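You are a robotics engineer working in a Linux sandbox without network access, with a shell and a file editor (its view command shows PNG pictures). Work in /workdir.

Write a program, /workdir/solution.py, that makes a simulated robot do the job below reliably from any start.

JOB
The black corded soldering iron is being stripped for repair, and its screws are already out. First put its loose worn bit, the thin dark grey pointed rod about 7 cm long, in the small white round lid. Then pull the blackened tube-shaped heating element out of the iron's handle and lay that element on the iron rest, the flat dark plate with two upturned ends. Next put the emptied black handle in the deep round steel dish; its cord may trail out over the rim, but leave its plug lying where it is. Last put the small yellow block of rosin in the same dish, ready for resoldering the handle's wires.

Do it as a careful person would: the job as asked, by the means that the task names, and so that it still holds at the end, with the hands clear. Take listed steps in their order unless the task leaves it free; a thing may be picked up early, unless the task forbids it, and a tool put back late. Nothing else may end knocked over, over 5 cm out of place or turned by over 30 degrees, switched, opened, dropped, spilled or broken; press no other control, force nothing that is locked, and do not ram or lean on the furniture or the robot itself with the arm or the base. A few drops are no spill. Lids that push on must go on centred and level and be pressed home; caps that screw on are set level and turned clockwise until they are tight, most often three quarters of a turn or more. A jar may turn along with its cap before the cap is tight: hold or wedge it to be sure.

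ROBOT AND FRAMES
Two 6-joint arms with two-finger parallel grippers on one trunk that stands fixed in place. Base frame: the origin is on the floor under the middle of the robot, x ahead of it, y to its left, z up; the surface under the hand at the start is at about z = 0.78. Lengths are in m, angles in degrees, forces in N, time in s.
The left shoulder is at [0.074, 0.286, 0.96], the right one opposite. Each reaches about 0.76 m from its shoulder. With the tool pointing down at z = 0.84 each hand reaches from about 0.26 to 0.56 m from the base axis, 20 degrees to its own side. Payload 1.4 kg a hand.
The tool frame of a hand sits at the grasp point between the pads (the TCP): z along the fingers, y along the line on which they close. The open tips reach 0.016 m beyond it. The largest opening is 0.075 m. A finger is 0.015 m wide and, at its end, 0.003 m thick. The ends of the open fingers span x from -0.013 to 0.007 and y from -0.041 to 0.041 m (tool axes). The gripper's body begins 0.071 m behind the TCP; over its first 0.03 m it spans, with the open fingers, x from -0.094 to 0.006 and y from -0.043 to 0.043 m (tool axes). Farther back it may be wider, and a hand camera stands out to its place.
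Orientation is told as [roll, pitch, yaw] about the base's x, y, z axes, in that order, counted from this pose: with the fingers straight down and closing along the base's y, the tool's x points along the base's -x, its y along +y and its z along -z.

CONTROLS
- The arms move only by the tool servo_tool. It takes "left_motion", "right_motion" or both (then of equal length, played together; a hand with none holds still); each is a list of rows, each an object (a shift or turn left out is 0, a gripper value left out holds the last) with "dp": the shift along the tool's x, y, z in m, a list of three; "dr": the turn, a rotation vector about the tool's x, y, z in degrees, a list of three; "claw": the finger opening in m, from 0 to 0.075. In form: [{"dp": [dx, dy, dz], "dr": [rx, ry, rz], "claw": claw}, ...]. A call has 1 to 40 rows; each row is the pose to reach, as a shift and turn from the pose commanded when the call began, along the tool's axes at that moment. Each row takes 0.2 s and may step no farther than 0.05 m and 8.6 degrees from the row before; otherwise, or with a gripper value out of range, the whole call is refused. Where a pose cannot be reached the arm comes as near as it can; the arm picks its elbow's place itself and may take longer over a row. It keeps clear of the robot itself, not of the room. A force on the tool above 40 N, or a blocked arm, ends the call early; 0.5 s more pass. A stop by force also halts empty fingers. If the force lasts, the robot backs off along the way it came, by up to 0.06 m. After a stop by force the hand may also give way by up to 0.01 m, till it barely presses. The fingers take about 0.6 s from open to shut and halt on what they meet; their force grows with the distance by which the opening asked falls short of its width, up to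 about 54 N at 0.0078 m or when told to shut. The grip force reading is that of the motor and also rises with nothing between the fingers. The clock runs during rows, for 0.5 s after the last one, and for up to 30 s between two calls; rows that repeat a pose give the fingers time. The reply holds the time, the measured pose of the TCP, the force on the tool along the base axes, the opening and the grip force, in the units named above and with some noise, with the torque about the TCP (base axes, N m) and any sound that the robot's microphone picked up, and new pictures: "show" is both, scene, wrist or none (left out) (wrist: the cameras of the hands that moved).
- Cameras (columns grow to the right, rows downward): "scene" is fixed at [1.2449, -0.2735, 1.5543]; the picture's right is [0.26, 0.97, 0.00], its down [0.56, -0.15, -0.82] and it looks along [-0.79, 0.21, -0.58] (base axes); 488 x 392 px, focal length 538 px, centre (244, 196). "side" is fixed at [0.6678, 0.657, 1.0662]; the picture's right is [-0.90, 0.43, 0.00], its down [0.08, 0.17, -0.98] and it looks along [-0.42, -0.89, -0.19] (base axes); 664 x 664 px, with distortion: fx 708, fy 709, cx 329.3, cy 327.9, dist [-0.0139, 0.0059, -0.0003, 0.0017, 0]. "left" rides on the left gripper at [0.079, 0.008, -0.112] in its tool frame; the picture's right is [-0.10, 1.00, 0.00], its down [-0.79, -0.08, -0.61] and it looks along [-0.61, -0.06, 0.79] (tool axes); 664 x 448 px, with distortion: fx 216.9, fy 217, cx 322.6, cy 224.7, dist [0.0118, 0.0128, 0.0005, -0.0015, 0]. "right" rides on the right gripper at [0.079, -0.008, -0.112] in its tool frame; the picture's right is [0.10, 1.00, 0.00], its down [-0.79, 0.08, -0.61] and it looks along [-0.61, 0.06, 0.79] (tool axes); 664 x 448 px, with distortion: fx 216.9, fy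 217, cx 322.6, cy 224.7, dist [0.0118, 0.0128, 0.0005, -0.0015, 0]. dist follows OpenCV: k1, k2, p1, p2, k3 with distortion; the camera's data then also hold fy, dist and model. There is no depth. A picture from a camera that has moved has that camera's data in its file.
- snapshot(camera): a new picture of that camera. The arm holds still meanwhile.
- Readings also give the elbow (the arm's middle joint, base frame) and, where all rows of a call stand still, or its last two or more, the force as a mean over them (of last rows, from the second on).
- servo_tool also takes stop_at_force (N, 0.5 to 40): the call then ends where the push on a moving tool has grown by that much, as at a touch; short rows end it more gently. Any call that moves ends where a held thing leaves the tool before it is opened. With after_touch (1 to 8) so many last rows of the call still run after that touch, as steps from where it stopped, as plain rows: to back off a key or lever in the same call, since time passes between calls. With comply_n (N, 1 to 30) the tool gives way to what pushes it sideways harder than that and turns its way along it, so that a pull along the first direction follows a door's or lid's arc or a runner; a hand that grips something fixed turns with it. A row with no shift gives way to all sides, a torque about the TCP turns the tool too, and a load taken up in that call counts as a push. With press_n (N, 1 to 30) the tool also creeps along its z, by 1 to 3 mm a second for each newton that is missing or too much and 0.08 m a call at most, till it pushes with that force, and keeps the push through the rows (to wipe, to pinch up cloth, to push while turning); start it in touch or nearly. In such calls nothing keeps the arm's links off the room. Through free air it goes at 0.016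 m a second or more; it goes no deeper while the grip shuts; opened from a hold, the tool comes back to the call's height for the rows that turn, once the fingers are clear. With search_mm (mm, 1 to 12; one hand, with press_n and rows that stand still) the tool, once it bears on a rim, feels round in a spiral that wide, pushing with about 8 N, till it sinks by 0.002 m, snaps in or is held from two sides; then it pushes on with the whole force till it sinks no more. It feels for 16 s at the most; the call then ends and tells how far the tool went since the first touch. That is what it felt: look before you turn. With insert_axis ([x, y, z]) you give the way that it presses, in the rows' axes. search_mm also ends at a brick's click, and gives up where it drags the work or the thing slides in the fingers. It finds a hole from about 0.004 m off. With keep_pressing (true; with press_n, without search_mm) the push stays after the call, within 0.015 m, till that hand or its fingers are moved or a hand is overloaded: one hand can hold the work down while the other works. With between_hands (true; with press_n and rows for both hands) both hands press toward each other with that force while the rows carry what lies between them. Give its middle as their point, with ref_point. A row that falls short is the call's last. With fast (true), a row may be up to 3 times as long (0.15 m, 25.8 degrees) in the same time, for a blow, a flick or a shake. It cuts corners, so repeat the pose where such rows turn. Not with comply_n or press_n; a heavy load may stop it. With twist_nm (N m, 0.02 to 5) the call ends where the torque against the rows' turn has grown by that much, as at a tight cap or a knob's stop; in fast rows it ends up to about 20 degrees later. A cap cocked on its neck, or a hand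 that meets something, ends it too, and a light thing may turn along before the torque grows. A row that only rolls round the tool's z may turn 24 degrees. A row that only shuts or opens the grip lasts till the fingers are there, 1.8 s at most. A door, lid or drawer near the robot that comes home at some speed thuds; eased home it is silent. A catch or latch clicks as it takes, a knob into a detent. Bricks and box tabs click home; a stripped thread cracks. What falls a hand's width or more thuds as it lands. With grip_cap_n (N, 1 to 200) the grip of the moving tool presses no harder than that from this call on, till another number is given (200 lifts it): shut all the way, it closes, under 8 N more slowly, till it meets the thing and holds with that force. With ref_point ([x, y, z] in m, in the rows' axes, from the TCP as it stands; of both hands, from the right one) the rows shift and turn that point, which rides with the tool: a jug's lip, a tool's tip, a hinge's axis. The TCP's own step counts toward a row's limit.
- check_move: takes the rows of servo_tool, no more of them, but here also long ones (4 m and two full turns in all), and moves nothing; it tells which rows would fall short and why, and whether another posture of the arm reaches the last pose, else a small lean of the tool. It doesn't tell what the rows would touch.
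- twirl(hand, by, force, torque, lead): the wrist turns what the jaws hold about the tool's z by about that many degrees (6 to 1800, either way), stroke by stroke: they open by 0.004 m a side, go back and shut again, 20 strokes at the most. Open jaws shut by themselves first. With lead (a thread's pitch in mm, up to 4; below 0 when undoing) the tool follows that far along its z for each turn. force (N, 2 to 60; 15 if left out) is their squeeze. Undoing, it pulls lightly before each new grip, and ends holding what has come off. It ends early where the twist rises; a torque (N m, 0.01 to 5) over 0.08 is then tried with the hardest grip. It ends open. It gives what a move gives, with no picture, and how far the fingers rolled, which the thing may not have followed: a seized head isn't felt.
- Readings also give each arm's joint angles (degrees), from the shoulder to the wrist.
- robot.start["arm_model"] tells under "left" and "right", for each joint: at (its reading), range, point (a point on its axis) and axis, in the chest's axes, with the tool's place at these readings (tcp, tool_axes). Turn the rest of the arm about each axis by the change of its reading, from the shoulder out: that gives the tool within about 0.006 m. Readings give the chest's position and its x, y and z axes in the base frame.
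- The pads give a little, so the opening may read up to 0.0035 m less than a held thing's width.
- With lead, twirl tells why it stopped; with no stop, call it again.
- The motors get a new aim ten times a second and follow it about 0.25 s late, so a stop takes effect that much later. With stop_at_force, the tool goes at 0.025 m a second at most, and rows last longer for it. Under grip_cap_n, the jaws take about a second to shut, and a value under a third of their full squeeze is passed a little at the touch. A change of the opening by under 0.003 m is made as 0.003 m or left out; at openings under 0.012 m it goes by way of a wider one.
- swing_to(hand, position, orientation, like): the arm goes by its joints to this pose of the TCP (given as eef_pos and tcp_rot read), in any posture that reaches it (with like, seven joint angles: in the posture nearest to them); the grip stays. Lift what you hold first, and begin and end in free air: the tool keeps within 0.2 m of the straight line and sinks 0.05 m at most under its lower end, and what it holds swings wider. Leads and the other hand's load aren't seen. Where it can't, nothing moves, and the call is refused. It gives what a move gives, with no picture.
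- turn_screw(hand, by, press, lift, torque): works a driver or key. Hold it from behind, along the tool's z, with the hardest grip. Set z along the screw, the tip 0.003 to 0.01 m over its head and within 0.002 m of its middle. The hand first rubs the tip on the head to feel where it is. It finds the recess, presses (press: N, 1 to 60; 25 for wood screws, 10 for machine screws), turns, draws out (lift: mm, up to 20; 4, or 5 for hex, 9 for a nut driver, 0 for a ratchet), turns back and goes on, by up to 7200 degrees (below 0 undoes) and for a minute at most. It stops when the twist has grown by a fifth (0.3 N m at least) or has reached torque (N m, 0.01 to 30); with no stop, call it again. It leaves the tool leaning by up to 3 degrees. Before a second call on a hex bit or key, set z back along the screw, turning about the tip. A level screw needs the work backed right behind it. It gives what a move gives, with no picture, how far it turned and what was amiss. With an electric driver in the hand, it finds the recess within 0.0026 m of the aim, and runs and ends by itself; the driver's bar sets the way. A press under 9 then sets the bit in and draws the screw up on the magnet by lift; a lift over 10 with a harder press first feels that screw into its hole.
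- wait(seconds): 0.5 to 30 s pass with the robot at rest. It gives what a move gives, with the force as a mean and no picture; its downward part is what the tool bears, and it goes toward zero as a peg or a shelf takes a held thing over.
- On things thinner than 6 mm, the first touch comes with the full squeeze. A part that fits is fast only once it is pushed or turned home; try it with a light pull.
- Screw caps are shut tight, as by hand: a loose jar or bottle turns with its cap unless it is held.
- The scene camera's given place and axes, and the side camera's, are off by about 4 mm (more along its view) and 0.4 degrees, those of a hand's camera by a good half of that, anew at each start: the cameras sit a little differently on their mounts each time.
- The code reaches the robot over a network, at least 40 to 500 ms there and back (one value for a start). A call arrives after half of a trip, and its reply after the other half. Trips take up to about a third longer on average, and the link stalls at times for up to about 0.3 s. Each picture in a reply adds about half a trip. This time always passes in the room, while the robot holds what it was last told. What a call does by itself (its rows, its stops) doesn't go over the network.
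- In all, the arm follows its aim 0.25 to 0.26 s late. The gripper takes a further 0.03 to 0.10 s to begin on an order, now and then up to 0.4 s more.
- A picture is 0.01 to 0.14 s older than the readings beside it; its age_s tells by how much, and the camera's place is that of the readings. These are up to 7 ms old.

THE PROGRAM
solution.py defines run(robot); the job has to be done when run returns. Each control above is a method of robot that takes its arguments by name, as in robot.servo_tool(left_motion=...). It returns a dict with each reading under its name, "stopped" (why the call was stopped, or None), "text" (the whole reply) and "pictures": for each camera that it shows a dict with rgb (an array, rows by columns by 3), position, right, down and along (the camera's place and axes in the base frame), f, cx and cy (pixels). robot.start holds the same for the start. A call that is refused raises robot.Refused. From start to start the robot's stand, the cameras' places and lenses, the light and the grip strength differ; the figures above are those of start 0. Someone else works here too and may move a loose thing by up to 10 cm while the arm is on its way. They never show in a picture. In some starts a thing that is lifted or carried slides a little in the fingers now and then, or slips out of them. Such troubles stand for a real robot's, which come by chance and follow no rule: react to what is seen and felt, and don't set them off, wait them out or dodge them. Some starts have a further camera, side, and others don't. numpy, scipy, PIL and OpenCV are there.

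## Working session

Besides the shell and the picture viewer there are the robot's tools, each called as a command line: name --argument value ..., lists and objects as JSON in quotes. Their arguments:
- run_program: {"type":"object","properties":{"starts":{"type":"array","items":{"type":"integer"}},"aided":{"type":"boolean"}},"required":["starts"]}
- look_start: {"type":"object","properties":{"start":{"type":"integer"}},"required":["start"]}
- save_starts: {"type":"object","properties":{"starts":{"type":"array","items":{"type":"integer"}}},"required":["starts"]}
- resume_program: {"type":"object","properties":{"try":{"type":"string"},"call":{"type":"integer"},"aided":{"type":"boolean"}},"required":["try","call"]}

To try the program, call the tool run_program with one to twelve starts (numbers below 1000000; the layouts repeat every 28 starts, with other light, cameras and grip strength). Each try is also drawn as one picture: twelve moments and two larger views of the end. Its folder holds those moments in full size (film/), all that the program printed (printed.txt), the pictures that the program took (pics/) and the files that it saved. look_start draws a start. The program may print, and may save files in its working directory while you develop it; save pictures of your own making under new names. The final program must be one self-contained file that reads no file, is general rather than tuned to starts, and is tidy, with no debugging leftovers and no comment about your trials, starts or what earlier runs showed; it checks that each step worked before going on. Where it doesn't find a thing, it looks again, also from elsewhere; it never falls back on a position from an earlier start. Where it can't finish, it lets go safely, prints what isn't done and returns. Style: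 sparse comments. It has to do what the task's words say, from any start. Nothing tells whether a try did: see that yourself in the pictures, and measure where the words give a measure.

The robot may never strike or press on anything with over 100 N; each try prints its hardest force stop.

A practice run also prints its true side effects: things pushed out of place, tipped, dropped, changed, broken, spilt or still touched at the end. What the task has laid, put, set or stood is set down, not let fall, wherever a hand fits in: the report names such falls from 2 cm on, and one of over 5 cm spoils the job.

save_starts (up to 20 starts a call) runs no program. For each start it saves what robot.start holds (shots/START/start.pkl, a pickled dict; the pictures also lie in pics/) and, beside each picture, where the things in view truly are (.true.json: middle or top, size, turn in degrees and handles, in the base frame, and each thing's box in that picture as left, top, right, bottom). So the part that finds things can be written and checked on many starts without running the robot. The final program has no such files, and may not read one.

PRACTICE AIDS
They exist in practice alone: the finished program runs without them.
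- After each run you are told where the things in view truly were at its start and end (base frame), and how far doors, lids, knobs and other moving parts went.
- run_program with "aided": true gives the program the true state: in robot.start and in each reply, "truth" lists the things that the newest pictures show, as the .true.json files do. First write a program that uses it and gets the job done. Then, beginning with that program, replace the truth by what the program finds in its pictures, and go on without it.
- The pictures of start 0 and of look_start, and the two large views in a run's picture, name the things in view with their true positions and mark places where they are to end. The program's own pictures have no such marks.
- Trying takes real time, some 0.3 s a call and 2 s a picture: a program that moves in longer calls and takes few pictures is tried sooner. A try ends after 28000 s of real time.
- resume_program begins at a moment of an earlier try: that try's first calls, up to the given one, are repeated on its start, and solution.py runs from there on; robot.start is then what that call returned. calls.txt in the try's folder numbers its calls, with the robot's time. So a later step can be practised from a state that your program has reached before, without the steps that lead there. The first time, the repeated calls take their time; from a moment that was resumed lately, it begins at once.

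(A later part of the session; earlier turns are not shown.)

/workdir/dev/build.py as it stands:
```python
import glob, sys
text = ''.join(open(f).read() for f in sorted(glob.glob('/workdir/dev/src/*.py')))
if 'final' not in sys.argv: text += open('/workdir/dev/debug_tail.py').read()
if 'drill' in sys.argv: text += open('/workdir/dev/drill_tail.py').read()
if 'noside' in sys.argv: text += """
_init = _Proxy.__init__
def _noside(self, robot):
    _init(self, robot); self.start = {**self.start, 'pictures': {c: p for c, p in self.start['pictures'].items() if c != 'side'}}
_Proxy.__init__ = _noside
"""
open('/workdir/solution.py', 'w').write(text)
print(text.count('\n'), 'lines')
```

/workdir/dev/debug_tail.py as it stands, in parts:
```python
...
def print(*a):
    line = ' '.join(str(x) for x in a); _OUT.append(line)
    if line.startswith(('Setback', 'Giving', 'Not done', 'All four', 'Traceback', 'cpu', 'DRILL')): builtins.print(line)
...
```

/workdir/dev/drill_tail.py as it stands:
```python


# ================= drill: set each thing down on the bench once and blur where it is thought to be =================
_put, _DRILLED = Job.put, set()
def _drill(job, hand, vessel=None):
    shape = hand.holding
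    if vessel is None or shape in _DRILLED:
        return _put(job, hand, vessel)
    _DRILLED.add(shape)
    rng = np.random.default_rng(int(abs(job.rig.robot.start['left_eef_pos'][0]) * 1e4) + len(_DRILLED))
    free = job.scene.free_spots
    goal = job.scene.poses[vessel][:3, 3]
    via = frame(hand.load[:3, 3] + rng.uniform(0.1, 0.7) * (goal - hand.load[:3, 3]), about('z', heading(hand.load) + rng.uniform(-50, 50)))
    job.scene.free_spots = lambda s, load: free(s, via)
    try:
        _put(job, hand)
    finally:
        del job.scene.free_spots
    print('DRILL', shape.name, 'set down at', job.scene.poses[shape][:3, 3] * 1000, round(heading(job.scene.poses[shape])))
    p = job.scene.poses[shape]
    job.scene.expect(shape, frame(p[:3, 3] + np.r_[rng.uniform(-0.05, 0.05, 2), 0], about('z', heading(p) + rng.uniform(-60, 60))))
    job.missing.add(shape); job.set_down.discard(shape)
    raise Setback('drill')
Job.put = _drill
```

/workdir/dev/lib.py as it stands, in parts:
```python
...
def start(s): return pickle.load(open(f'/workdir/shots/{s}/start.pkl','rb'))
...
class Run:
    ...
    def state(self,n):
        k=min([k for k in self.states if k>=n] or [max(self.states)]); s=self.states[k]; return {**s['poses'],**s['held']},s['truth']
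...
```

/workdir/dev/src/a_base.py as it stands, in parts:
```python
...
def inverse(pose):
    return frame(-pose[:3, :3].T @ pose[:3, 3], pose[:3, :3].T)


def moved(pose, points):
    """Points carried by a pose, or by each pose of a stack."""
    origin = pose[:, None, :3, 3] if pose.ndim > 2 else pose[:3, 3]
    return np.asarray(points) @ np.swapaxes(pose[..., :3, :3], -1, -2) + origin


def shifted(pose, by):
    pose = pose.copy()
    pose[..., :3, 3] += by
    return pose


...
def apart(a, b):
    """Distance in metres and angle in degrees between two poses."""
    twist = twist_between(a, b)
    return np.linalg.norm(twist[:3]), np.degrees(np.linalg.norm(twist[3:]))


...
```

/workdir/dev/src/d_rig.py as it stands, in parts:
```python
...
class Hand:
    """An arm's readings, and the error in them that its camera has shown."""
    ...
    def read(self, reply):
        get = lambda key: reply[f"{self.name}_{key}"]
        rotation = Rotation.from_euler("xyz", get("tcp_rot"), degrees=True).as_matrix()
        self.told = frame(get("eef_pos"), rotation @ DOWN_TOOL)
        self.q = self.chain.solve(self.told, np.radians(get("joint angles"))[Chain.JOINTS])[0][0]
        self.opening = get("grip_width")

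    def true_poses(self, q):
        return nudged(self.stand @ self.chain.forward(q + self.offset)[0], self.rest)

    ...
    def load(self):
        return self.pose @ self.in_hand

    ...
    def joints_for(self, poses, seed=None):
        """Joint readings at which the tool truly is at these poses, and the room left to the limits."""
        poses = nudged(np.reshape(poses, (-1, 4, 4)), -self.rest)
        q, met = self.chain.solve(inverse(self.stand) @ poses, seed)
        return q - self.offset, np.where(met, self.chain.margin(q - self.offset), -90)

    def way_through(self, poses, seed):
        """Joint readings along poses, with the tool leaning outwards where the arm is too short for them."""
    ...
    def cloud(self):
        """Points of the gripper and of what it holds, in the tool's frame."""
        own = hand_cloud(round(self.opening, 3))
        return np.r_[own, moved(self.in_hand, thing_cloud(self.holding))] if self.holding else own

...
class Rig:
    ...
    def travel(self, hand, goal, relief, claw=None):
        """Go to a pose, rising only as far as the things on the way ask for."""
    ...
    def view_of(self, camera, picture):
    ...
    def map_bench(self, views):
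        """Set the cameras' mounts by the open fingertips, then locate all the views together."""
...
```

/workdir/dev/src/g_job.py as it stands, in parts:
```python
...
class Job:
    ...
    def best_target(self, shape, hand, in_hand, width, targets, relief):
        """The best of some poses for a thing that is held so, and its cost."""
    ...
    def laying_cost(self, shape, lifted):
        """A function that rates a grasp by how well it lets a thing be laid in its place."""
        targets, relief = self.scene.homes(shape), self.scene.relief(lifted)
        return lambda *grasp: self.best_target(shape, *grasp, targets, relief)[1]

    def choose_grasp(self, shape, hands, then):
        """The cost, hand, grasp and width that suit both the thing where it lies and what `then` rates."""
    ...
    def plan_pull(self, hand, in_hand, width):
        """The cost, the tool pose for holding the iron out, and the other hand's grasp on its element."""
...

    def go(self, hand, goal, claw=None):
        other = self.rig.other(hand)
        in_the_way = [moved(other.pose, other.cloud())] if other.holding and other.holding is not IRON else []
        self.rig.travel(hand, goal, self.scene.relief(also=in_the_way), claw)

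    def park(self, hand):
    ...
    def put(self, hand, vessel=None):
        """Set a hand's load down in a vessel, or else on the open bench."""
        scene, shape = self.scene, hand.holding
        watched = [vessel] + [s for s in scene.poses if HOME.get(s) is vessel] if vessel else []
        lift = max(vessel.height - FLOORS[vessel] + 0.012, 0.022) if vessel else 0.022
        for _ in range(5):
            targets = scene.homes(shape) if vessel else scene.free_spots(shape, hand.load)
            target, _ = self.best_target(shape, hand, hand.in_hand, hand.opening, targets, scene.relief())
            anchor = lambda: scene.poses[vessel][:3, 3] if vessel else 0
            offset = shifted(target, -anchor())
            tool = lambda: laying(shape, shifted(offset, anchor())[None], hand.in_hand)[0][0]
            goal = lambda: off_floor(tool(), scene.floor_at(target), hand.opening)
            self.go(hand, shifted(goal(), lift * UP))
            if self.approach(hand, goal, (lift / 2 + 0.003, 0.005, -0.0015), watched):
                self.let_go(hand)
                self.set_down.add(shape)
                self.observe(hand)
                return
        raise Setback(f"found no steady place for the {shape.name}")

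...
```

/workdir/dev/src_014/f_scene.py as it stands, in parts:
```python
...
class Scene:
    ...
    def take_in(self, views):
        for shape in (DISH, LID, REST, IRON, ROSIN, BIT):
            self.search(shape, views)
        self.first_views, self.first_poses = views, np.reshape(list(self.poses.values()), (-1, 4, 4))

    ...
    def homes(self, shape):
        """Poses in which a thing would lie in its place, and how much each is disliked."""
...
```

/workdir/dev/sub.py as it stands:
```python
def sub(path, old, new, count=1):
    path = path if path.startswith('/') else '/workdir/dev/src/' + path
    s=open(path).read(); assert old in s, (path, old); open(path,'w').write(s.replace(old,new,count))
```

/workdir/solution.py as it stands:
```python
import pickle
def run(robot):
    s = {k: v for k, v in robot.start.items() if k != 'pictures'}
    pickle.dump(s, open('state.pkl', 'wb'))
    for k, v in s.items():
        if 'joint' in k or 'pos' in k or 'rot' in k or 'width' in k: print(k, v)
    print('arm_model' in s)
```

```bash
cd /workdir; python3 - <<'EOF'
exec(open('dev/sub.py').read())
sub('g_job.py','''    def go(self, hand, goal, claw=None):
        other = self.rig.other(hand)
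        in_the_way = [moved(other.pose, other.cloud())] if other.holding and other.holding is not IRON else []
        self.rig.travel(hand, goal, self.scene.relief(also=in_the_way), claw)
''','''    def obstacles(self, hand):
        other = self.rig.other(hand)
        busy = other.holding and other.holding is not IRON
        return self.scene.relief(also=[moved(other.pose, other.cloud())] if busy else [])

    def go(self, hand, goal, claw=None):
        self.rig.travel(hand, goal, self.obstacles(hand), claw)
''')
sub('g_job.py','''hand.opening, targets, scene.relief())''','''hand.opening, targets, self.obstacles(hand))''')
EOF
cat > dev/t8.py <<'EOF'
exec(open('/workdir/dev/lib.py').read())
np.set_printoptions(precision=3)
class Fake: pass
for s in map(int,sys.argv[1:]):
    r=Fake(); r.start=start(s)
    job=Job(r); rig=job.rig; V=[rig.view_of(c,p) for c,p in r.start['pictures'].items()]
    rig.map_bench(V); sc=job.scene; sc.take_in(V)
    def show(t,h=None): return f'{t[:3,3]} yaw {np.degrees(np.arctan2(-t[0,1],t[1,1])):.0f} lean {np.degrees(np.arcsin(-t[2,0])):.0f} roll {np.degrees(np.arcsin(t[2,1])):.0f}'+(f' room {h.joints_for(np.array([t,shifted(t,0.06*UP)]))[1].round()}' if h else '')
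    def plan(shape):
        t0=time.time()
        targets,relief=sc.homes(shape),sc.relief(shape)
        c,h,g,w=job.choose_grasp(shape,job.hands,job.laying_cost(shape,shape))
        tg,c2=job.best_target(shape,h,inverse(g),w,targets,relief)
        print(s,shape.name,h.name,round(c,2),round(c2,2),show(sc.poses[shape]@g,h),'->',show(tg@g,h),round(time.time()-t0,1))
        sc.poses[shape]=tg
    plan(BIT)
    t0=time.time(); lc=job.laying_cost(HANDLE,IRON)
    c,h,g,w=job.choose_grasp(IRON,[job.right],lambda *g: job.plan_pull(*g)[0]+lc(*g))
    c2,tool,g2=job.plan_pull(h,inverse(g),w)
    print('  iron',round(c,2),round(c2,2),show(sc.poses[IRON]@g,h),'->',show(tool,h),round(time.time()-t0,1))
    sc.poses.pop(IRON)
    tg,c2=job.best_target(ELEMENT,job.left,inverse(g2)@ELEMENT_SEAT,0.013,sc.homes(ELEMENT),sc.relief()); print('  element',round(c2,2),show(tg@inverse(ELEMENT_SEAT)@g2,job.left))
    tg,c2=job.best_target(HANDLE,job.right,inverse(g),0.024,sc.homes(HANDLE),sc.relief()); print('  handle',round(c2,2),show(tg@g,h))
    sc.poses[HANDLE]=tg
    plan(ROSIN)
EOF
(python3 dev/t8.py 0 1 4 5 > dev/t8a.txt & python3 dev/t8.py 2 3 6 8 > dev/t8b.txt; wait); cat dev/t8a.txt dev/t8b.txt
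cat > dev/q5.py <<'EOF'
exec(open('/workdir/dev/lib.py').read())
np.set_printoptions(precision=1)
for tag,h in (('015_start808','right'),('016_start202','left')):
    s=pickle.load(open(f'/workdir/runs/{tag}/state.pkl','rb')); s['pictures']=start(0)['pictures']
    H=Hand(h,s); t0=time.time()
    line=np.array([shifted(H.pose,dz*UP) for dz in np.arange(1,9)/8*0.1])
    q=H.way_through(line,H.q); print(time.time()-t0)
    for a,b,c in zip(q,H.true_poses(q),line): print(np.degrees(a),apart(b,c))
EOF
python3 dev/q5.py
```

```text
0 bit left 0.55 0.44 [0.295 0.001 0.796] yaw -0 lean 2 roll 0 room [43. 32.] -> [0.489 0.117 0.8  ] yaw 60 lean 2 roll 0 room [30. 19.] 0.3
  iron 2.87 1.19 [ 0.304 -0.077  0.798] yaw -31 lean 19 roll 0 room [40. 40.] -> [ 0.404 -0.105  0.844] yaw 100 lean 15 roll -0 room [42. 30.] 1.3
  element 0.89 [0.364 0.219 0.8  ] yaw -0 lean 43 roll 0 room [21. 27.]
  handle 0.56 [ 0.507 -0.08   0.826] yaw 30 lean 9 roll -0 room [25. 10.]
0 rosin left 2.25 1.19 [ 0.251 -0.173  0.799] yaw -90 lean 26 roll 0 room [56. 48.] -> [ 0.509 -0.024  0.813] yaw -60 lean 26 roll 0 room [35. 25.] 0.8
1 bit left 0.14 0.04 [ 0.339 -0.002  0.796] yaw -0 lean 18 roll 0 room [58. 47.] -> [0.537 0.124 0.8  ] yaw -75 lean 18 roll 0 room [37. 26.] 0.3
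  iron 0.79 0.3 [ 0.352 -0.079  0.797] yaw -32 lean 39 roll 0 room [43. 44.] -> [ 0.428 -0.146  0.843] yaw 85 lean 35 roll -0 room [50. 37.] 1.9
  element 0.13 [0.413 0.217 0.801] yaw 0 lean 32 roll 0 room [42. 48.]
  handle 0.02 [ 0.555 -0.081  0.825] yaw 30 lean 30 roll -0 room [47. 38.]
1 rosin left 3.86 2.45 [ 0.3   -0.175  0.798] yaw -88 lean 35 roll 0 room [62. 57.] -> [ 0.557 -0.023  0.812] yaw -60 lean 35 roll 0 room [31. 22.] 0.7
4 bit left 0.55 0.44 [0.292 0.001 0.796] yaw -0 lean 2 roll 0 room [42. 31.] -> [0.487 0.117 0.8  ] yaw 75 lean 2 roll 0 room [25. 18.] 0.2
  iron 2.99 1.23 [ 0.302 -0.077  0.798] yaw -31 lean 19 roll -0 room [39. 39.] -> [ 0.404 -0.105  0.844] yaw 100 lean 15 roll -0 room [41. 29.] 1.0
  element 0.93 [0.361 0.22  0.8  ] yaw -0 lean 42 roll 0 room [21. 28.]
  handle 0.29 [ 0.505 -0.079  0.826] yaw 30 lean 9 roll 0 room [28. 14.]
4 rosin left 2.27 1.22 [ 0.249 -0.173  0.799] yaw -90 lean 26 roll 0 room [56. 47.] -> [ 0.507 -0.023  0.813] yaw -60 lean 26 roll 0 room [33. 21.] 0.5
5 bit left 0.14 0.04 [0.34  0.004 0.796] yaw -0 lean 18 roll 0 room [55. 43.] -> [0.539 0.13  0.8  ] yaw -75 lean 18 roll 0 room [31. 19.] 0.3
  iron 0.77 0.29 [ 0.352 -0.074  0.797] yaw -32 lean 39 roll 0 room [40. 40.] -> [ 0.428 -0.106  0.843] yaw 85 lean 35 roll -0 room [58. 46.] 2.2
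  element 0.13 [0.415 0.223 0.801] yaw -0 lean 32 roll 0 room [43. 49.]
  handle 0.02 [ 0.556 -0.079  0.825] yaw 30 lean 30 roll -0 room [50. 42.]
5 rosin left 4.09 2.85 [ 0.299 -0.17   0.798] yaw -89 lean 35 roll 0 room [62. 57.] -> [ 0.558 -0.021  0.812] yaw -60 lean 35 roll 0 room [27. 14.] 0.7
2 bit left 0.14 0.04 [0.338 0.098 0.796] yaw -0 lean 18 roll 0 room [55. 53.] -> [0.536 0.224 0.8  ] yaw -75 lean 18 roll 0 room [35. 24.] 0.2
  iron 1.61 0.23 [0.35  0.02  0.797] yaw -32 lean 39 roll -0 room [32. 30.] -> [ 0.428 -0.026  0.843] yaw 85 lean 35 roll -0 room [55. 43.] 2.1
  element 0.13 [0.413 0.317 0.801] yaw -0 lean 32 roll 0 room [41. 46.]
  handle 0.92 [0.55  0.023 0.825] yaw 14 lean 29 roll 12 room [27. 13.]
2 rosin left 1.95 1.9 [ 0.299 -0.077  0.799] yaw -91 lean 26 roll 0 room [65. 54.] -> [0.561 0.075 0.813] yaw -66 lean 26 roll 0 room [27. 13.] 0.9
3 bit left 0.14 0.04 [0.34  0.052 0.796] yaw 0 lean 18 roll 0 room [63. 51.] -> [0.538 0.178 0.8  ] yaw -75 lean 18 roll 0 room [39. 28.] 0.3
  iron 0.71 0.23 [ 0.352 -0.025  0.797] yaw -32 lean 39 roll -0 room [34. 34.] -> [ 0.428 -0.066  0.843] yaw 85 lean 35 roll -0 room [59. 50.] 1.3
  element 0.13 [0.414 0.271 0.801] yaw -0 lean 32 roll 0 room [39. 45.]
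  handle 0.02 [ 0.556 -0.029  0.825] yaw 30 lean 29 roll 0 room [41. 32.]
3 rosin left 1.5 1.44 [ 0.301 -0.122  0.799] yaw -90 lean 26 roll 0 room [62. 51.] -> [0.556 0.025 0.813] yaw -54 lean 26 roll 0 room [26. 13.] 0.6
6 bit left 0.14 0.04 [0.339 0.098 0.796] yaw -0 lean 18 roll 0 room [54. 56.] -> [0.537 0.225 0.8  ] yaw -75 lean 18 roll 0 room [40. 29.] 0.2
  iron 1.55 0.22 [0.352 0.021 0.797] yaw -32 lean 39 roll -0 room [30. 29.] -> [ 0.428 -0.026  0.843] yaw 85 lean 35 roll -0 room [57. 45.] 1.8
  element 0.13 [0.413 0.318 0.801] yaw -0 lean 33 roll 0 room [39. 44.]
  handle 0.87 [0.551 0.024 0.825] yaw 14 lean 29 roll 12 room [28. 14.]
6 rosin left 1.51 1.46 [ 0.3   -0.077  0.799] yaw -90 lean 26 roll 0 room [69. 58.] -> [0.562 0.076 0.813] yaw -66 lean 26 roll 0 room [31. 21.] 0.6
8 bit left 0.97 0.87 [0.296 0.005 0.796] yaw -0 lean 2 roll 0 room [38. 26.] -> [0.495 0.127 0.8  ] yaw -120 lean 2 roll 0 room [22. 11.] 0.2
  iron 2.38 1.2 [ 0.316 -0.079  0.799] yaw -32 lean 29 roll -0 room [36. 36.] -> [ 0.402 -0.093  0.844] yaw 100 lean 25 roll -0 room [46. 34.] 1.2
  element 0.93 [0.367 0.224 0.8  ] yaw -0 lean 42 roll 0 room [24. 30.]
  handle 0.03 [ 0.52  -0.071  0.824] yaw 30 lean 20 roll 0 room [43. 34.]
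8 rosin left 2.07 1.13 [ 0.253 -0.169  0.799] yaw -91 lean 26 roll 0 room [54. 43.] -> [ 0.508 -0.023  0.813] yaw -54 lean 26 roll 0 room [29. 14.] 0.5
0.05066061019897461
[27.  63.4 38.4 69.9 90.1 -4.4] (3.3422138886441676e-16, 1.1746976591960452e-14)
[27.  63.8 34.7 73.2 90.1 -4.4] (1.3877787807814457e-16, 1.119930375823885e-14)
[27.  64.9 29.7 77.1 90.1 -4.4] (3.5571561302006606e-16, 8.994704494981062e-15)
[27.  63.3 29.9 77.5 90.1 -4.4] (4.041272810440265e-16, 1.0000000000000049)
[27.  62.  29.6 78.1 90.1 -4.4] (3.3306690738754696e-16, 2.0)
[27.  60.9 28.8 79.  90.1 -4.4] (2.2591401799415137e-16, 3.0000000000000036)
[27.  58.4 30.7 78.1 90.1 -4.4] (7.248416674933449e-07, 4.500008069132406)
[27.  57.8 28.9 79.4 90.1 -4.4] (2.685554571143816e-06, 5.500023334759817)
0.05555224418640137
[ 23.6  64.8  34.6  62.1  76.7 -42.6] (1.7772239894833365e-16, 7.243587089077675e-15)
[ 23.6  65.7  29.9  65.9  76.7 -42.6] (5.087681048627601e-16, 6.599207097705827e-15)
[ 23.6  63.9  30.8  65.8  76.7 -42.6] (3.554447978966673e-16, 1.0000000000000202)
[ 23.6  62.3  31.2  66.   76.6 -42.6] (4.972820174300706e-16, 1.9999999999999825)
[ 23.6  60.9  31.3  66.3  76.6 -42.6] (4.965068306494546e-16, 3.0000000000000178)
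[ 23.6  59.8  30.8  66.9  76.6 -42.6] (1.3877787807814457e-16, 4.000000000000004)
[ 23.6  58.8  30.   67.7  76.6 -42.6] (8.649240345868764e-09, 5.00000012606493)
[ 23.6  58.1  28.6  68.7  76.6 -42.6] (2.416780362927801e-06, 6.000023188218391)
```

```bash
cd /workdir; python3 dev/build.py; cat dev/e12.py
```

```text
1780 lines
# per-run maxima: true displacement of things not held, forces, estimate errors
import sys,glob,pickle,numpy as np
np.set_printoptions(suppress=True,precision=1,linewidth=200,legacy='1.25')
NAMES={'bit': 'old soldering bit', 'iron': 'soldering iron', 'handle': 'soldering iron', 'element': 'iron heating element','rosin': 'block of rosin', 'lid': 'cloudy tub lid', 'dish': 'steel parts dish', 'rest': 'soldering iron rest'}
for pat in sys.argv[1:]:
  for d in sorted(glob.glob(f'/workdir/runs/{pat}*')):
    log,_=pickle.load(open(d+'/log.pkl','rb')); worst={}; F=[]; n=0
    for name,k,r in log:
        if name=='state':
            for s,p in {**r['poses'],**r['held']}.items():
                t=r['truth'].get(NAMES[s])
                if t: 
                    e=np.linalg.norm(p[:2,3]-t['centre'][:2])*1000
                    if e>worst.get(s,(0,))[0]: worst[s]=(round(e),k)
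        elif name!='start':
            n+=1
            for h in ('left','right'):
                if h+'_contact_force' in r: F.append((round(abs(r[h+'_contact_force'][2]),1),n,h))
    print(d.split('/')[-1],worst,sorted(F)[-3:])
```

run_program --starts '[202,808,909,40,41,43,44,45,46,48,49,50]' --aided true

```text
start 202: the program ran to its end; ended at 359 s after 198 calls; force stops 0; side effects: none; picture: runs/017_start202/film.png
truly, at the start (base frame, m): old soldering bit middle [0.346, 0.1, 0.783], turned -90.0 degrees; cloudy tub lid middle [0.54, 0.22, 0.785], turned -90.0 degrees; soldering iron middle [0.375, 0.009, 0.796], turned 58.0 degrees; steel parts dish middle [0.58, 0.04, 0.801], turned -90.0 degrees; block of rosin middle [0.3, -0.08, 0.788], turned -90.0 degrees; iron heating element middle [0.461, -0.044, 0.803], turned 58.0 degrees; soldering iron rest middle [0.43, 0.32, 0.8], turned -90.0 degrees; soldering iron cord middle [0.468, -0.149, 0.773]; fan capacitor middle [0.676, 0.221, 0.849], turned -90.0 degrees; new pointed soldering bit middle [0.586, 0.4, 0.783], turned -90.0 degrees; mains transformer middle [0.67, 0.227, 0.81], turned -79.0 degrees
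truly, at the end (base frame, m): old soldering bit middle [0.539, 0.22, 0.787], turned -90.0 degrees; cloudy tub lid middle [0.538, 0.22, 0.785], turned -90.0 degrees; soldering iron middle [0.58, 0.03, 0.819], turned 112.0 degrees; steel parts dish middle [0.58, 0.04, 0.801], turned -90.0 degrees; block of rosin middle [0.568, 0.071, 0.802], turned -66.0 degrees; iron heating element middle [0.431, 0.322, 0.796], turned -90.0 degrees; soldering iron rest middle [0.43, 0.32, 0.8], turned -90.0 degrees; soldering iron cord middle [0.513, -0.173, 0.779]; new pointed soldering bit middle [0.586, 0.4, 0.783], turned -90.0 degrees; spare heating element middle [0.578, 0.459, 0.793], turned 60.0 degrees; stick of solder middle [0.59, 0.52, 0.782], turned -84.0 degrees; fan capacitor middle [0.676, 0.221, 0.849], turned -90.0 degrees; mains transformer middle [0.67, 0.227, 0.81], turned -79.0 degrees; spare fuse carrier middle [0.683, 0.41, 0.787], turned -80.0 degrees
truly, parts that move: amplifier treble knob turns from -135 (shut) to 135 (open) degrees: -0 at the start, -0 to -0 on the way, -0 at the end; amplifier bass knob turns from -135 (shut) to 135 (open) degrees: -0 at the start, -0 to -0 on the way, -0 at the end; test board main switch turns from -8 (shut) to 8 (open) degrees: -8 at the start, -8 to -8 on the way, -8 at the end
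All four steps are done.
cpu 49 calls 199 pictures 117

start 808: the program ran to its end; ended at 269 s after 189 calls; force stops 0; side effects: none; picture: runs/017_start808/film.png
truly, at the start (base frame, m): old soldering bit middle [0.296, 0.0, 0.783], turned -90.0 degrees; cloudy tub lid middle [0.49, 0.12, 0.785], turned -90.0 degrees; soldering iron middle [0.325, -0.091, 0.796], turned 58.0 degrees; steel parts dish middle [0.53, -0.06, 0.801], turned -90.0 degrees; block of rosin middle [0.25, -0.18, 0.788], turned -90.0 degrees; iron heating element middle [0.411, -0.144, 0.803], turned 58.0 degrees; soldering iron cord middle [0.418, -0.249, 0.773]; soldering iron rest middle [0.38, 0.22, 0.8], turned -90.0 degrees; fan capacitor middle [0.626, 0.121, 0.849], turned -90.0 degrees; new pointed soldering bit middle [0.536, 0.3, 0.783], turned -90.0 degrees; mains transformer middle [0.62, 0.127, 0.81], turned -79.0 degrees; spare heating element middle [0.528, 0.359, 0.793], turned 60.0 degrees
truly, at the end (base frame, m): old soldering bit middle [0.488, 0.121, 0.787], turned -45.0 degrees; cloudy tub lid middle [0.489, 0.121, 0.785], turned -90.0 degrees; soldering iron middle [0.529, -0.067, 0.819], turned 119.0 degrees; steel parts dish middle [0.53, -0.06, 0.801], turned -90.0 degrees; block of rosin middle [0.512, -0.027, 0.802], turned -60.0 degrees; iron heating element middle [0.382, 0.222, 0.796], turned -90.0 degrees; soldering iron rest middle [0.38, 0.22, 0.8], turned -90.0 degrees; soldering iron cord middle [0.459, -0.272, 0.779]; spare heating element middle [0.528, 0.359, 0.793], turned 60.0 degrees; new pointed soldering bit middle [0.536, 0.3, 0.783], turned -90.0 degrees; stick of solder middle [0.54, 0.42, 0.782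], turned -84.0 degrees; spare fuse carrier middle [0.633, 0.31, 0.787], turned -80.0 degrees; fan capacitor middle [0.626, 0.121, 0.849], turned -90.0 degrees; mains transformer middle [0.62, 0.127, 0.81], turned -79.0 degrees; tin of nuts middle [0.485, 0.65, 0.8], turned -90.0 degrees; amplifier bass knob middle [0.69, 0.319, 0.826], turned to -0.0 degrees (shut -135.0, open 135.0)
truly, parts that move: amplifier treble knob turns from -135 (shut) to 135 (open) degrees: -0 at the start, -0 to -0 on the way, -0 at the end; amplifier bass knob turns from -135 (shut) to 135 (open) degrees: -0 at the start, -0 to -0 on the way, -0 at the end
All four steps are done.
cpu 52 calls 190 pictures 117

start 909: the program ran to its end; ended at 260 s after 184 calls; force stops 0; side effects: none; picture: runs/017_start909/film.png
truly, at the start (base frame, m): old soldering bit middle [0.346, 0.0, 0.783], turned -90.0 degrees; cloudy tub lid middle [0.54, 0.12, 0.785], turned -90.0 degrees; soldering iron middle [0.375, -0.091, 0.796], turned 58.0 degrees; steel parts dish middle [0.58, -0.06, 0.801], turned -90.0 degrees; block of rosin middle [0.3, -0.18, 0.788], turned -90.0 degrees; iron heating element middle [0.461, -0.144, 0.803], turned 58.0 degrees; soldering iron cord middle [0.468, -0.249, 0.773]; soldering iron rest middle [0.43, 0.22, 0.8], turned -90.0 degrees
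truly, at the end (base frame, m): old soldering bit middle [0.538, 0.121, 0.787], turned -90.0 degrees; cloudy tub lid middle [0.537, 0.12, 0.785], turned -90.0 degrees; soldering iron middle [0.579, -0.066, 0.819], turned 117.0 degrees; steel parts dish middle [0.58, -0.06, 0.801], turned -90.0 degrees; block of rosin middle [0.561, -0.032, 0.802], turned -54.0 degrees; iron heating element middle [0.433, 0.221, 0.796], turned -89.0 degrees; soldering iron rest middle [0.43, 0.22, 0.8], turned -90.0 degrees; soldering iron cord middle [0.514, -0.274, 0.778]; spare heating element middle [0.578, 0.359, 0.793], turned 60.0 degrees; new pointed soldering bit middle [0.586, 0.3, 0.783], turned -90.0 degrees; stick of solder middle [0.59, 0.42, 0.782], turned -84.0 degrees; spare fuse carrier middle [0.683, 0.31, 0.787], turned -80.0 degrees
truly, parts that move: amplifier treble knob turns from -135 (shut) to 135 (open) degrees: -0 at the start, -0 to -0 on the way, -0 at the end; amplifier bass knob turns from -135 (shut) to 135 (open) degrees: -0 at the start, -0 to -0 on the way, -0 at the end
All four steps are done.
cpu 51 calls 185 pictures 117

start 40: the program ran to its end; ended at 295 s after 200 calls; force stops 0; side effects: none; picture: runs/017_start40/film.png
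truly, at the start (base frame, m): old soldering bit middle [0.296, 0.0, 0.783], turned -90.0 degrees; cloudy tub lid middle [0.49, 0.12, 0.785], turned -90.0 degrees; soldering iron middle [0.325, -0.091, 0.796], turned 58.0 degrees; steel parts dish middle [0.53, -0.06, 0.801], turned -90.0 degrees; block of rosin middle [0.25, -0.18, 0.788], turned -90.0 degrees; iron heating element middle [0.411, -0.144, 0.803], turned 58.0 degrees; soldering iron cord middle [0.418, -0.249, 0.773]; soldering iron rest middle [0.38, 0.22, 0.8], turned -90.0 degrees; fan capacitor middle [0.626, 0.121, 0.849], turned -90.0 degrees; mains transformer middle [0.62, 0.127, 0.81], turned -79.0 degrees; new pointed soldering bit middle [0.536, 0.3, 0.783], turned -90.0 degrees
truly, at the end (base frame, m): old soldering bit middle [0.488, 0.12, 0.787], turned -90.0 degrees; cloudy tub lid middle [0.489, 0.12, 0.785], turned -90.0 degrees; soldering iron middle [0.53, -0.066, 0.819], turned 119.0 degrees; steel parts dish middle [0.53, -0.06, 0.801], turned -90.0 degrees; block of rosin middle [0.51, -0.03, 0.802], turned -54.0 degrees; iron heating element middle [0.385, 0.22, 0.796], turned -88.0 degrees; soldering iron rest middle [0.38, 0.22, 0.8], turned -90.0 degrees; soldering iron cord middle [0.46, -0.272, 0.779]; spare heating element middle [0.528, 0.359, 0.793], turned 60.0 degrees; new pointed soldering bit middle [0.536, 0.3, 0.783], turned -90.0 degrees; stick of solder middle [0.54, 0.42, 0.782], turned -84.0 degrees; spare fuse carrier middle [0.633, 0.31, 0.787], turned -80.0 degrees; fan capacitor middle [0.626, 0.121, 0.849], turned -90.0 degrees; mains transformer middle [0.62, 0.127, 0.81], turned -79.0 degrees; tin of nuts middle [0.485, 0.65, 0.8], turned -90.0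 degrees; amplifier bass knob middle [0.69, 0.319, 0.826], turned to -0.0 degrees (shut -135.0, open 135.0)
truly, parts that move: amplifier treble knob turns from -135 (shut) to 135 (open) degrees: -0 at the start, -0 to -0 on the way, -0 at the end; amplifier bass knob turns from -135 (shut) to 135 (open) degrees: -0 at the start, -0 to -0 on the way, -0 at the end
All four steps are done.
cpu 52 calls 201 pictures 120

start 41: the program ran to its end; ended at 366 s after 196 calls; force stops 0; side effects: none; picture: runs/017_start41/film.png
truly, at the start (base frame, m): old soldering bit middle [0.346, 0.0, 0.783], turned -90.0 degrees; cloudy tub lid middle [0.54, 0.12, 0.785], turned -90.0 degrees; soldering iron middle [0.375, -0.091, 0.796], turned 58.0 degrees; steel parts dish middle [0.58, -0.06, 0.801], turned -90.0 degrees; block of rosin middle [0.3, -0.18, 0.788], turned -90.0 degrees; iron heating element middle [0.461, -0.144, 0.803], turned 58.0 degrees; soldering iron cord middle [0.468, -0.249, 0.773]; soldering iron rest middle [0.43, 0.22, 0.8], turned -90.0 degrees
truly, at the end (base frame, m): old soldering bit middle [0.54, 0.119, 0.787], turned -90.0 degrees; cloudy tub lid middle [0.539, 0.12, 0.785], turned -90.0 degrees; soldering iron middle [0.58, -0.068, 0.819], turned 111.0 degrees; steel parts dish middle [0.58, -0.06, 0.801], turned -90.0 degrees; block of rosin middle [0.563, -0.03, 0.802], turned -60.0 degrees; iron heating element middle [0.434, 0.221, 0.796], turned -89.0 degrees; soldering iron rest middle [0.43, 0.22, 0.8], turned -90.0 degrees; soldering iron cord middle [0.513, -0.272, 0.779]; spare heating element middle [0.578, 0.359, 0.793], turned 60.0 degrees; new pointed soldering bit middle [0.586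, 0.3, 0.783], turned -90.0 degrees; stick of solder middle [0.59, 0.42, 0.782], turned -84.0 degrees; spare fuse carrier middle [0.683, 0.31, 0.787], turned -80.0 degrees; fan capacitor middle [0.676, 0.121, 0.849], turned -90.0 degrees
truly, parts that move: amplifier treble knob turns from -135 (shut) to 135 (open) degrees: -0 at the start, -0 to -0 on the way, -0 at the end; amplifier bass knob turns from -135 (shut) to 135 (open) degrees: -0 at the start, -0 to -0 on the way, -0 at the end
All four steps are done.
cpu 51 calls 197 pictures 117

start 43: the program ran to its end; ended at 306 s after 190 calls; force stops 0; side effects: none; picture: runs/017_start43/film.png
truly, at the start (base frame, m): old soldering bit middle [0.346, 0.05, 0.783], turned -90.0 degrees; cloudy tub lid middle [0.54, 0.17, 0.785], turned -90.0 degrees; soldering iron middle [0.375, -0.041, 0.796], turned 58.0 degrees; steel parts dish middle [0.58, -0.01, 0.801], turned -90.0 degrees; block of rosin middle [0.3, -0.13, 0.788], turned -90.0 degrees; iron heating element middle [0.461, -0.094, 0.803], turned 58.0 degrees; soldering iron cord middle [0.468, -0.199, 0.773]; soldering iron rest middle [0.43, 0.27, 0.8], turned -90.0 degrees; spare heating element middle [0.578, 0.409, 0.793], turned 60.0 degrees; stick of solder middle [0.59, 0.47, 0.782], turned -84.0 degrees; new pointed soldering bit middle [0.586, 0.35, 0.783], turned -90.0 degrees; tin of nuts middle [0.535, 0.7, 0.8], turned -90.0 degrees
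truly, at the end (base frame, m): old soldering bit middle [0.539, 0.171, 0.787], turned -90.0 degrees; cloudy tub lid middle [0.539, 0.17, 0.785], turned -90.0 degrees; soldering iron middle [0.581, -0.02, 0.819], turned 112.0 degrees; steel parts dish middle [0.58, -0.01, 0.801], turned -90.0 degrees; block of rosin middle [0.57, 0.018, 0.802], turned -66.0 degrees; iron heating element middle [0.434, 0.272, 0.796], turned -89.0 degrees; soldering iron rest middle [0.43, 0.27, 0.8], turned -90.0 degrees; soldering iron cord middle [0.514, -0.223, 0.779]; spare heating element middle [0.578, 0.409, 0.793], turned 60.0 degrees; new pointed soldering bit middle [0.586, 0.35, 0.783], turned -90.0 degrees; stick of solder middle [0.59, 0.47, 0.782], turned -84.0 degrees; fan capacitor middle [0.676, 0.171, 0.849], turned -90.0 degrees; spare fuse carrier middle [0.683, 0.36, 0.787], turned -80.0 degrees; mains transformer middle [0.67, 0.177, 0.81], turned -79.0 degrees
truly, parts that move: amplifier treble knob turns from -135 (shut) to 135 (open) degrees: -0 at the start, -0 to -0 on the way, -0 at the end; amplifier bass knob turns from -135 (shut) to 135 (open) degrees: -0 at the start, -0 to -0 on the way, -0 at the end; test board main switch turns from -8 (shut) to 8 (open) degrees: -8 at the start, -8 to -8 on the way, -8 at the end
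All four steps are done.
cpu 51 calls 191 pictures 117

start 44: the program ran to its end; ended at 294 s after 197 calls; force stops 0; side effects: none; picture: runs/017_start44/film.png
truly, at the start (base frame, m): old soldering bit middle [0.296, 0.0, 0.783], turned -90.0 degrees; cloudy tub lid middle [0.49, 0.12, 0.785], turned -90.0 degrees; soldering iron middle [0.325, -0.091, 0.796], turned 58.0 degrees; steel parts dish middle [0.53, -0.06, 0.801], turned -90.0 degrees; block of rosin middle [0.25, -0.18, 0.788], turned -90.0 degrees; iron heating element middle [0.411, -0.144, 0.803], turned 58.0 degrees; soldering iron cord middle [0.418, -0.249, 0.773]; soldering iron rest middle [0.38, 0.22, 0.8], turned -90.0 degrees; fan capacitor middle [0.626, 0.121, 0.849], turned -90.0 degrees; mains transformer middle [0.62, 0.127, 0.81], turned -79.0 degrees; new pointed soldering bit middle [0.536, 0.3, 0.783], turned -90.0 degrees; spare heating element middle [0.528, 0.359, 0.793], turned 60.0 degrees
truly, at the end (base frame, m): old soldering bit middle [0.488, 0.122, 0.787], turned -90.0 degrees; cloudy tub lid middle [0.488, 0.12, 0.785], turned -90.0 degrees; soldering iron middle [0.528, -0.069, 0.819], turned 96.0 degrees; steel parts dish middle [0.53, -0.06, 0.801], turned -90.0 degrees; block of rosin middle [0.532, -0.023, 0.802], turned 87.0 degrees; iron heating element middle [0.383, 0.22, 0.796], turned -90.0 degrees; soldering iron rest middle [0.38, 0.22, 0.8], turned -90.0 degrees; soldering iron cord middle [0.463, -0.263, 0.779]; spare heating element middle [0.528, 0.359, 0.793], turned 60.0 degrees; new pointed soldering bit middle [0.536, 0.3, 0.783], turned -90.0 degrees; stick of solder middle [0.54, 0.42, 0.782], turned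 -84.0 degrees; spare fuse carrier middle [0.633, 0.31, 0.787], turned -80.0 degrees; fan capacitor middle [0.626, 0.121, 0.849], turned -90.0 degrees; mains transformer middle [0.62, 0.127, 0.81], turned -79.0 degrees; tin of nuts middle [0.485, 0.65, 0.8], turned -90.0 degrees; amplifier bass knob middle [0.69, 0.319, 0.826], turned to -0.0 degrees (shut -135.0, open 135.0)
truly, parts that move: amplifier treble knob turns from -135 (shut) to 135 (open) degrees: -0 at the start, -0 to -0 on the way, -0 at the end; amplifier bass knob turns from -135 (shut) to 135 (open) degrees: -0 at the start, -0 to -0 on the way, -0 at the end; test board main switch turns from -8 (shut) to 8 (open) degrees: -8 at the start, -8 to -8 on the way, -8 at the end
All four steps are done.
cpu 52 calls 198 pictures 120

start 45: the program ran to its end; ended at 287 s after 207 calls; force stops 0; side effects: none; picture: runs/017_start45/film.png
truly, at the start (base frame, m): old soldering bit middle [0.346, 0.0, 0.783], turned -90.0 degrees; cloudy tub lid middle [0.54, 0.12, 0.785], turned -90.0 degrees; soldering iron middle [0.375, -0.091, 0.796], turned 58.0 degrees; steel parts dish middle [0.58, -0.06, 0.801], turned -90.0 degrees; block of rosin middle [0.3, -0.18, 0.788], turned -90.0 degrees; iron heating element middle [0.461, -0.144, 0.803], turned 58.0 degrees; soldering iron rest middle [0.43, 0.22, 0.8], turned -90.0 degrees; soldering iron cord middle [0.468, -0.249, 0.773]; fan capacitor middle [0.676, 0.121, 0.849], turned -90.0 degrees; new pointed soldering bit middle [0.586, 0.3, 0.783], turned -90.0 degrees
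truly, at the end (base frame, m): old soldering bit middle [0.538, 0.12, 0.787], turned -90.0 degrees; cloudy tub lid middle [0.539, 0.12, 0.785], turned -90.0 degrees; soldering iron middle [0.58, -0.068, 0.819], turned 109.0 degrees; steel parts dish middle [0.58, -0.06, 0.801], turned -90.0 degrees; block of rosin middle [0.567, -0.028, 0.802], turned -66.0 degrees; iron heating element middle [0.433, 0.222, 0.796], turned -90.0 degrees; soldering iron rest middle [0.43, 0.22, 0.8], turned -90.0 degrees; soldering iron cord middle [0.515, -0.272, 0.779]; spare heating element middle [0.578, 0.359, 0.793], turned 60.0 degrees; new pointed soldering bit middle [0.586, 0.3, 0.783], turned -90.0 degrees; stick of solder middle [0.59, 0.42, 0.782], turned -84.0 degrees; spare fuse carrier middle [0.683, 0.31, 0.787], turned -80.0 degrees; tin of nuts middle [0.535, 0.65, 0.8], turned -90.0 degrees
truly, parts that move: amplifier treble knob turns from -135 (shut) to 135 (open) degrees: -0 at the start, -0 to -0 on the way, -0 at the end; amplifier bass knob turns from -135 (shut) to 135 (open) degrees: -0 at the start, -0 to -0 on the way, -0 at the end; test board main switch turns from -8 (shut) to 8 (open) degrees: -8 at the start, -8 to -8 on the way, -8 at the end
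All four steps are done.
cpu 54 calls 208 pictures 123

start 46: the program ran to its end; ended at 332 s after 242 calls; force stops 0; side effects: none; picture: runs/017_start46/film.png
truly, at the start (base frame, m): old soldering bit middle [0.346, 0.1, 0.783], turned -90.0 degrees; cloudy tub lid middle [0.54, 0.22, 0.785], turned -90.0 degrees; soldering iron middle [0.375, 0.009, 0.796], turned 58.0 degrees; steel parts dish middle [0.58, 0.04, 0.801], turned -90.0 degrees; block of rosin middle [0.3, -0.08, 0.788], turned -90.0 degrees; iron heating element middle [0.461, -0.044, 0.803], turned 58.0 degrees; soldering iron rest middle [0.43, 0.32, 0.8], turned -90.0 degrees; soldering iron cord middle [0.468, -0.149, 0.773]; fan capacitor middle [0.676, 0.221, 0.849], turned -90.0 degrees; new pointed soldering bit middle [0.586, 0.4, 0.783], turned -90.0 degrees; mains transformer middle [0.67, 0.227, 0.81], turned -79.0 degrees
truly, at the end (base frame, m): old soldering bit middle [0.539, 0.22, 0.787], turned -90.0 degrees; cloudy tub lid middle [0.539, 0.218, 0.785], turned -90.0 degrees; soldering iron middle [0.578, 0.036, 0.819], turned 112.0 degrees; steel parts dish middle [0.58, 0.04, 0.801], turned -90.0 degrees; block of rosin middle [0.565, 0.075, 0.802], turned -66.0 degrees; iron heating element middle [0.434, 0.322, 0.796], turned -90.0 degrees; soldering iron rest middle [0.43, 0.32, 0.8], turned -90.0 degrees; soldering iron cord middle [0.513, -0.171, 0.779]; new pointed soldering bit middle [0.586, 0.4, 0.783], turned -90.0 degrees; spare heating element middle [0.578, 0.459, 0.793], turned 60.0 degrees; stick of solder middle [0.59, 0.52, 0.782], turned -84.0 degrees; fan capacitor middle [0.676, 0.221, 0.849], turned -90.0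 degrees; mains transformer middle [0.67, 0.227, 0.81], turned -79.0 degrees; spare fuse carrier middle [0.683, 0.41, 0.787], turned -80.0 degrees
truly, parts that move: amplifier treble knob turns from -135 (shut) to 135 (open) degrees: -0 at the start, -0 to -0 on the way, -0 at the end; amplifier bass knob turns from -135 (shut) to 135 (open) degrees: -0 at the start, -0 to -0 on the way, -0 at the end; amplifier volume knob turns from -135 (shut) to 135 (open) degrees: -0 at the start, -0 to -0 on the way, -0 at the end; test bulb switch turns from -11 (shut) to 11 (open) degrees: -11 at the start, -11 to -11 on the way, -11 at the end; test board main switch turns from -8 (shut) to 8 (open) degrees: -8 at the start, -8 to -8 on the way, -8 at the end
Setback: the handle is not in the dish.
All four steps are done.
cpu 59 calls 243 pictures 145

start 48: the program ran to its end; ended at 277 s after 189 calls; force stops 0; side effects: none; picture: runs/017_start48/film.png
truly, at the start (base frame, m): old soldering bit middle [0.296, 0.0, 0.783], turned -90.0 degrees; cloudy tub lid middle [0.49, 0.12, 0.785], turned -90.0 degrees; soldering iron middle [0.325, -0.091, 0.796], turned 58.0 degrees; steel parts dish middle [0.53, -0.06, 0.801], turned -90.0 degrees; block of rosin middle [0.25, -0.18, 0.788], turned -90.0 degrees; iron heating element middle [0.411, -0.144, 0.803], turned 58.0 degrees; soldering iron cord middle [0.418, -0.249, 0.773]; soldering iron rest middle [0.38, 0.22, 0.8], turned -90.0 degrees; fan capacitor middle [0.626, 0.121, 0.849], turned -90.0 degrees; mains transformer middle [0.62, 0.127, 0.81], turned -79.0 degrees; new pointed soldering bit middle [0.536, 0.3, 0.783], turned -90.0 degrees; old toothbrush middle [0.686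, -0.224, 0.787], turned -68.0 degrees; spare heating element middle [0.528, 0.359, 0.793], turned 60.0 degrees
truly, at the end (base frame, m): old soldering bit middle [0.49, 0.121, 0.787], turned -90.0 degrees; cloudy tub lid middle [0.49, 0.12, 0.785], turned -90.0 degrees; soldering iron middle [0.529, -0.066, 0.819], turned 118.0 degrees; steel parts dish middle [0.53, -0.06, 0.801], turned -90.0 degrees; block of rosin middle [0.514, -0.03, 0.802], turned -60.0 degrees; iron heating element middle [0.385, 0.218, 0.796], turned -88.0 degrees; soldering iron rest middle [0.38, 0.22, 0.8], turned -90.0 degrees; soldering iron cord middle [0.46, -0.272, 0.779]; spare heating element middle [0.528, 0.359, 0.793], turned 60.0 degrees; new pointed soldering bit middle [0.536, 0.3, 0.783], turned -90.0 degrees; stick of solder middle [0.54, 0.42, 0.782], turned -84.0 degrees; spare fuse carrier middle [0.633, 0.31, 0.787], turned -80.0 degrees; fan capacitor middle [0.626, 0.121, 0.849], turned -90.0 degrees; mains transformer middle [0.62, 0.127, 0.81], turned -79.0 degrees; tin of nuts middle [0.485, 0.65, 0.8], turned -90.0 degrees; amplifier bass knob middle [0.69, 0.319, 0.826], turned to -0.0 degrees (shut -135.0, open 135.0)
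truly, parts that move: amplifier treble knob turns from -135 (shut) to 135 (open) degrees: -0 at the start, -0 to -0 on the way, -0 at the end; amplifier bass knob turns from -135 (shut) to 135 (open) degrees: -0 at the start, -0 to -0 on the way, -0 at the end; amplifier volume knob turns from -135 (shut) to 135 (open) degrees: -0 at the start, -0 to -0 on the way, -0 at the end
All four steps are done.
cpu 52 calls 190 pictures 120

start 49: the program ran to its end; ended at 289 s after 211 calls; force stops 0; side effects: none; picture: runs/017_start49/film.png
truly, at the start (base frame, m): old soldering bit middle [0.346, 0.0, 0.783], turned -90.0 degrees; cloudy tub lid middle [0.54, 0.12, 0.785], turned -90.0 degrees; soldering iron middle [0.375, -0.091, 0.796], turned 58.0 degrees; steel parts dish middle [0.58, -0.06, 0.801], turned -90.0 degrees; block of rosin middle [0.3, -0.18, 0.788], turned -90.0 degrees; iron heating element middle [0.461, -0.144, 0.803], turned 58.0 degrees; soldering iron cord middle [0.468, -0.249, 0.773]; soldering iron rest middle [0.43, 0.22, 0.8], turned -90.0 degrees; fan capacitor middle [0.676, 0.121, 0.849], turned -90.0 degrees
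truly, at the end (base frame, m): old soldering bit middle [0.541, 0.121, 0.787], turned -90.0 degrees; cloudy tub lid middle [0.54, 0.12, 0.785], turned -90.0 degrees; soldering iron middle [0.58, -0.069, 0.819], turned 107.0 degrees; steel parts dish middle [0.58, -0.06, 0.801], turned -90.0 degrees; block of rosin middle [0.569, -0.025, 0.802], turned -72.0 degrees; iron heating element middle [0.434, 0.222, 0.796], turned -89.0 degrees; soldering iron rest middle [0.43, 0.22, 0.8], turned -90.0 degrees; soldering iron cord middle [0.514, -0.27, 0.779]; spare heating element middle [0.578, 0.359, 0.793], turned 60.0 degrees; new pointed soldering bit middle [0.586, 0.3, 0.783], turned -90.0 degrees; stick of solder middle [0.59, 0.42, 0.782], turned -84.0 degrees; spare fuse carrier middle [0.683, 0.31, 0.787], turned -80.0 degrees; tin of nuts middle [0.535, 0.65, 0.8], turned -90.0 degrees; fan capacitor middle [0.676, 0.121, 0.849], turned -90.0 degrees
truly, parts that move: amplifier bass knob turns from -135 (shut) to 135 (open) degrees: -0 at the start, -0 to -0 on the way, -0 at the end; amplifier treble knob turns from -135 (shut) to 135 (open) degrees: -0 at the start, -0 to -0 on the way, -0 at the end; amplifier volume knob turns from -135 (shut) to 135 (open) degrees: -0 at the start, -0 to -0 on the way, -0 at the end
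All four steps are done.
cpu 58 calls 212 pictures 126

start 50: the program ran to its end; ended at 264 s after 198 calls; force stops 0; side effects: none; picture: runs/017_start50/film.png
truly, at the start (base frame, m): old soldering bit middle [0.346, 0.1, 0.783], turned -90.0 degrees; cloudy tub lid middle [0.54, 0.22, 0.785], turned -90.0 degrees; soldering iron middle [0.375, 0.009, 0.796], turned 58.0 degrees; steel parts dish middle [0.58, 0.04, 0.801], turned -90.0 degrees; block of rosin middle [0.3, -0.08, 0.788], turned -90.0 degrees; iron heating element middle [0.461, -0.044, 0.803], turned 58.0 degrees; soldering iron cord middle [0.468, -0.149, 0.773]; soldering iron rest middle [0.43, 0.32, 0.8], turned -90.0 degrees; fan capacitor middle [0.676, 0.221, 0.849], turned -90.0 degrees; mains transformer middle [0.67, 0.227, 0.81], turned -79.0 degrees; new pointed soldering bit middle [0.586, 0.4, 0.783], turned -90.0 degrees
truly, at the end (base frame, m): old soldering bit middle [0.54, 0.221, 0.787], turned -89.0 degrees; cloudy tub lid middle [0.54, 0.22, 0.785], turned -90.0 degrees; soldering iron middle [0.579, 0.035, 0.819], turned 118.0 degrees; steel parts dish middle [0.58, 0.04, 0.801], turned -90.0 degrees; block of rosin middle [0.561, 0.073, 0.802], turned -60.0 degrees; iron heating element middle [0.433, 0.322, 0.796], turned -89.0 degrees; soldering iron rest middle [0.43, 0.32, 0.8], turned -90.0 degrees; soldering iron cord middle [0.515, -0.175, 0.779]; new pointed soldering bit middle [0.586, 0.4, 0.783], turned -90.0 degrees; spare heating element middle [0.578, 0.459, 0.793], turned 60.0 degrees; stick of solder middle [0.59, 0.52, 0.782], turned -84.0 degrees; fan capacitor middle [0.676, 0.221, 0.849], turned -90.0 degrees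; mains transformer middle [0.67, 0.227, 0.81], turned -79.0 degrees; spare fuse carrier middle [0.683, 0.41, 0.787], turned -80.0 degrees
truly, parts that move: amplifier treble knob turns from -135 (shut) to 135 (open) degrees: -0 at the start, -0 to -0 on the way, -0 at the end; amplifier bass knob turns from -135 (shut) to 135 (open) degrees: -0 at the start, -0 to -0 on the way, -0 at the end
All four steps are done.
cpu 52 calls 199 pictures 117
```

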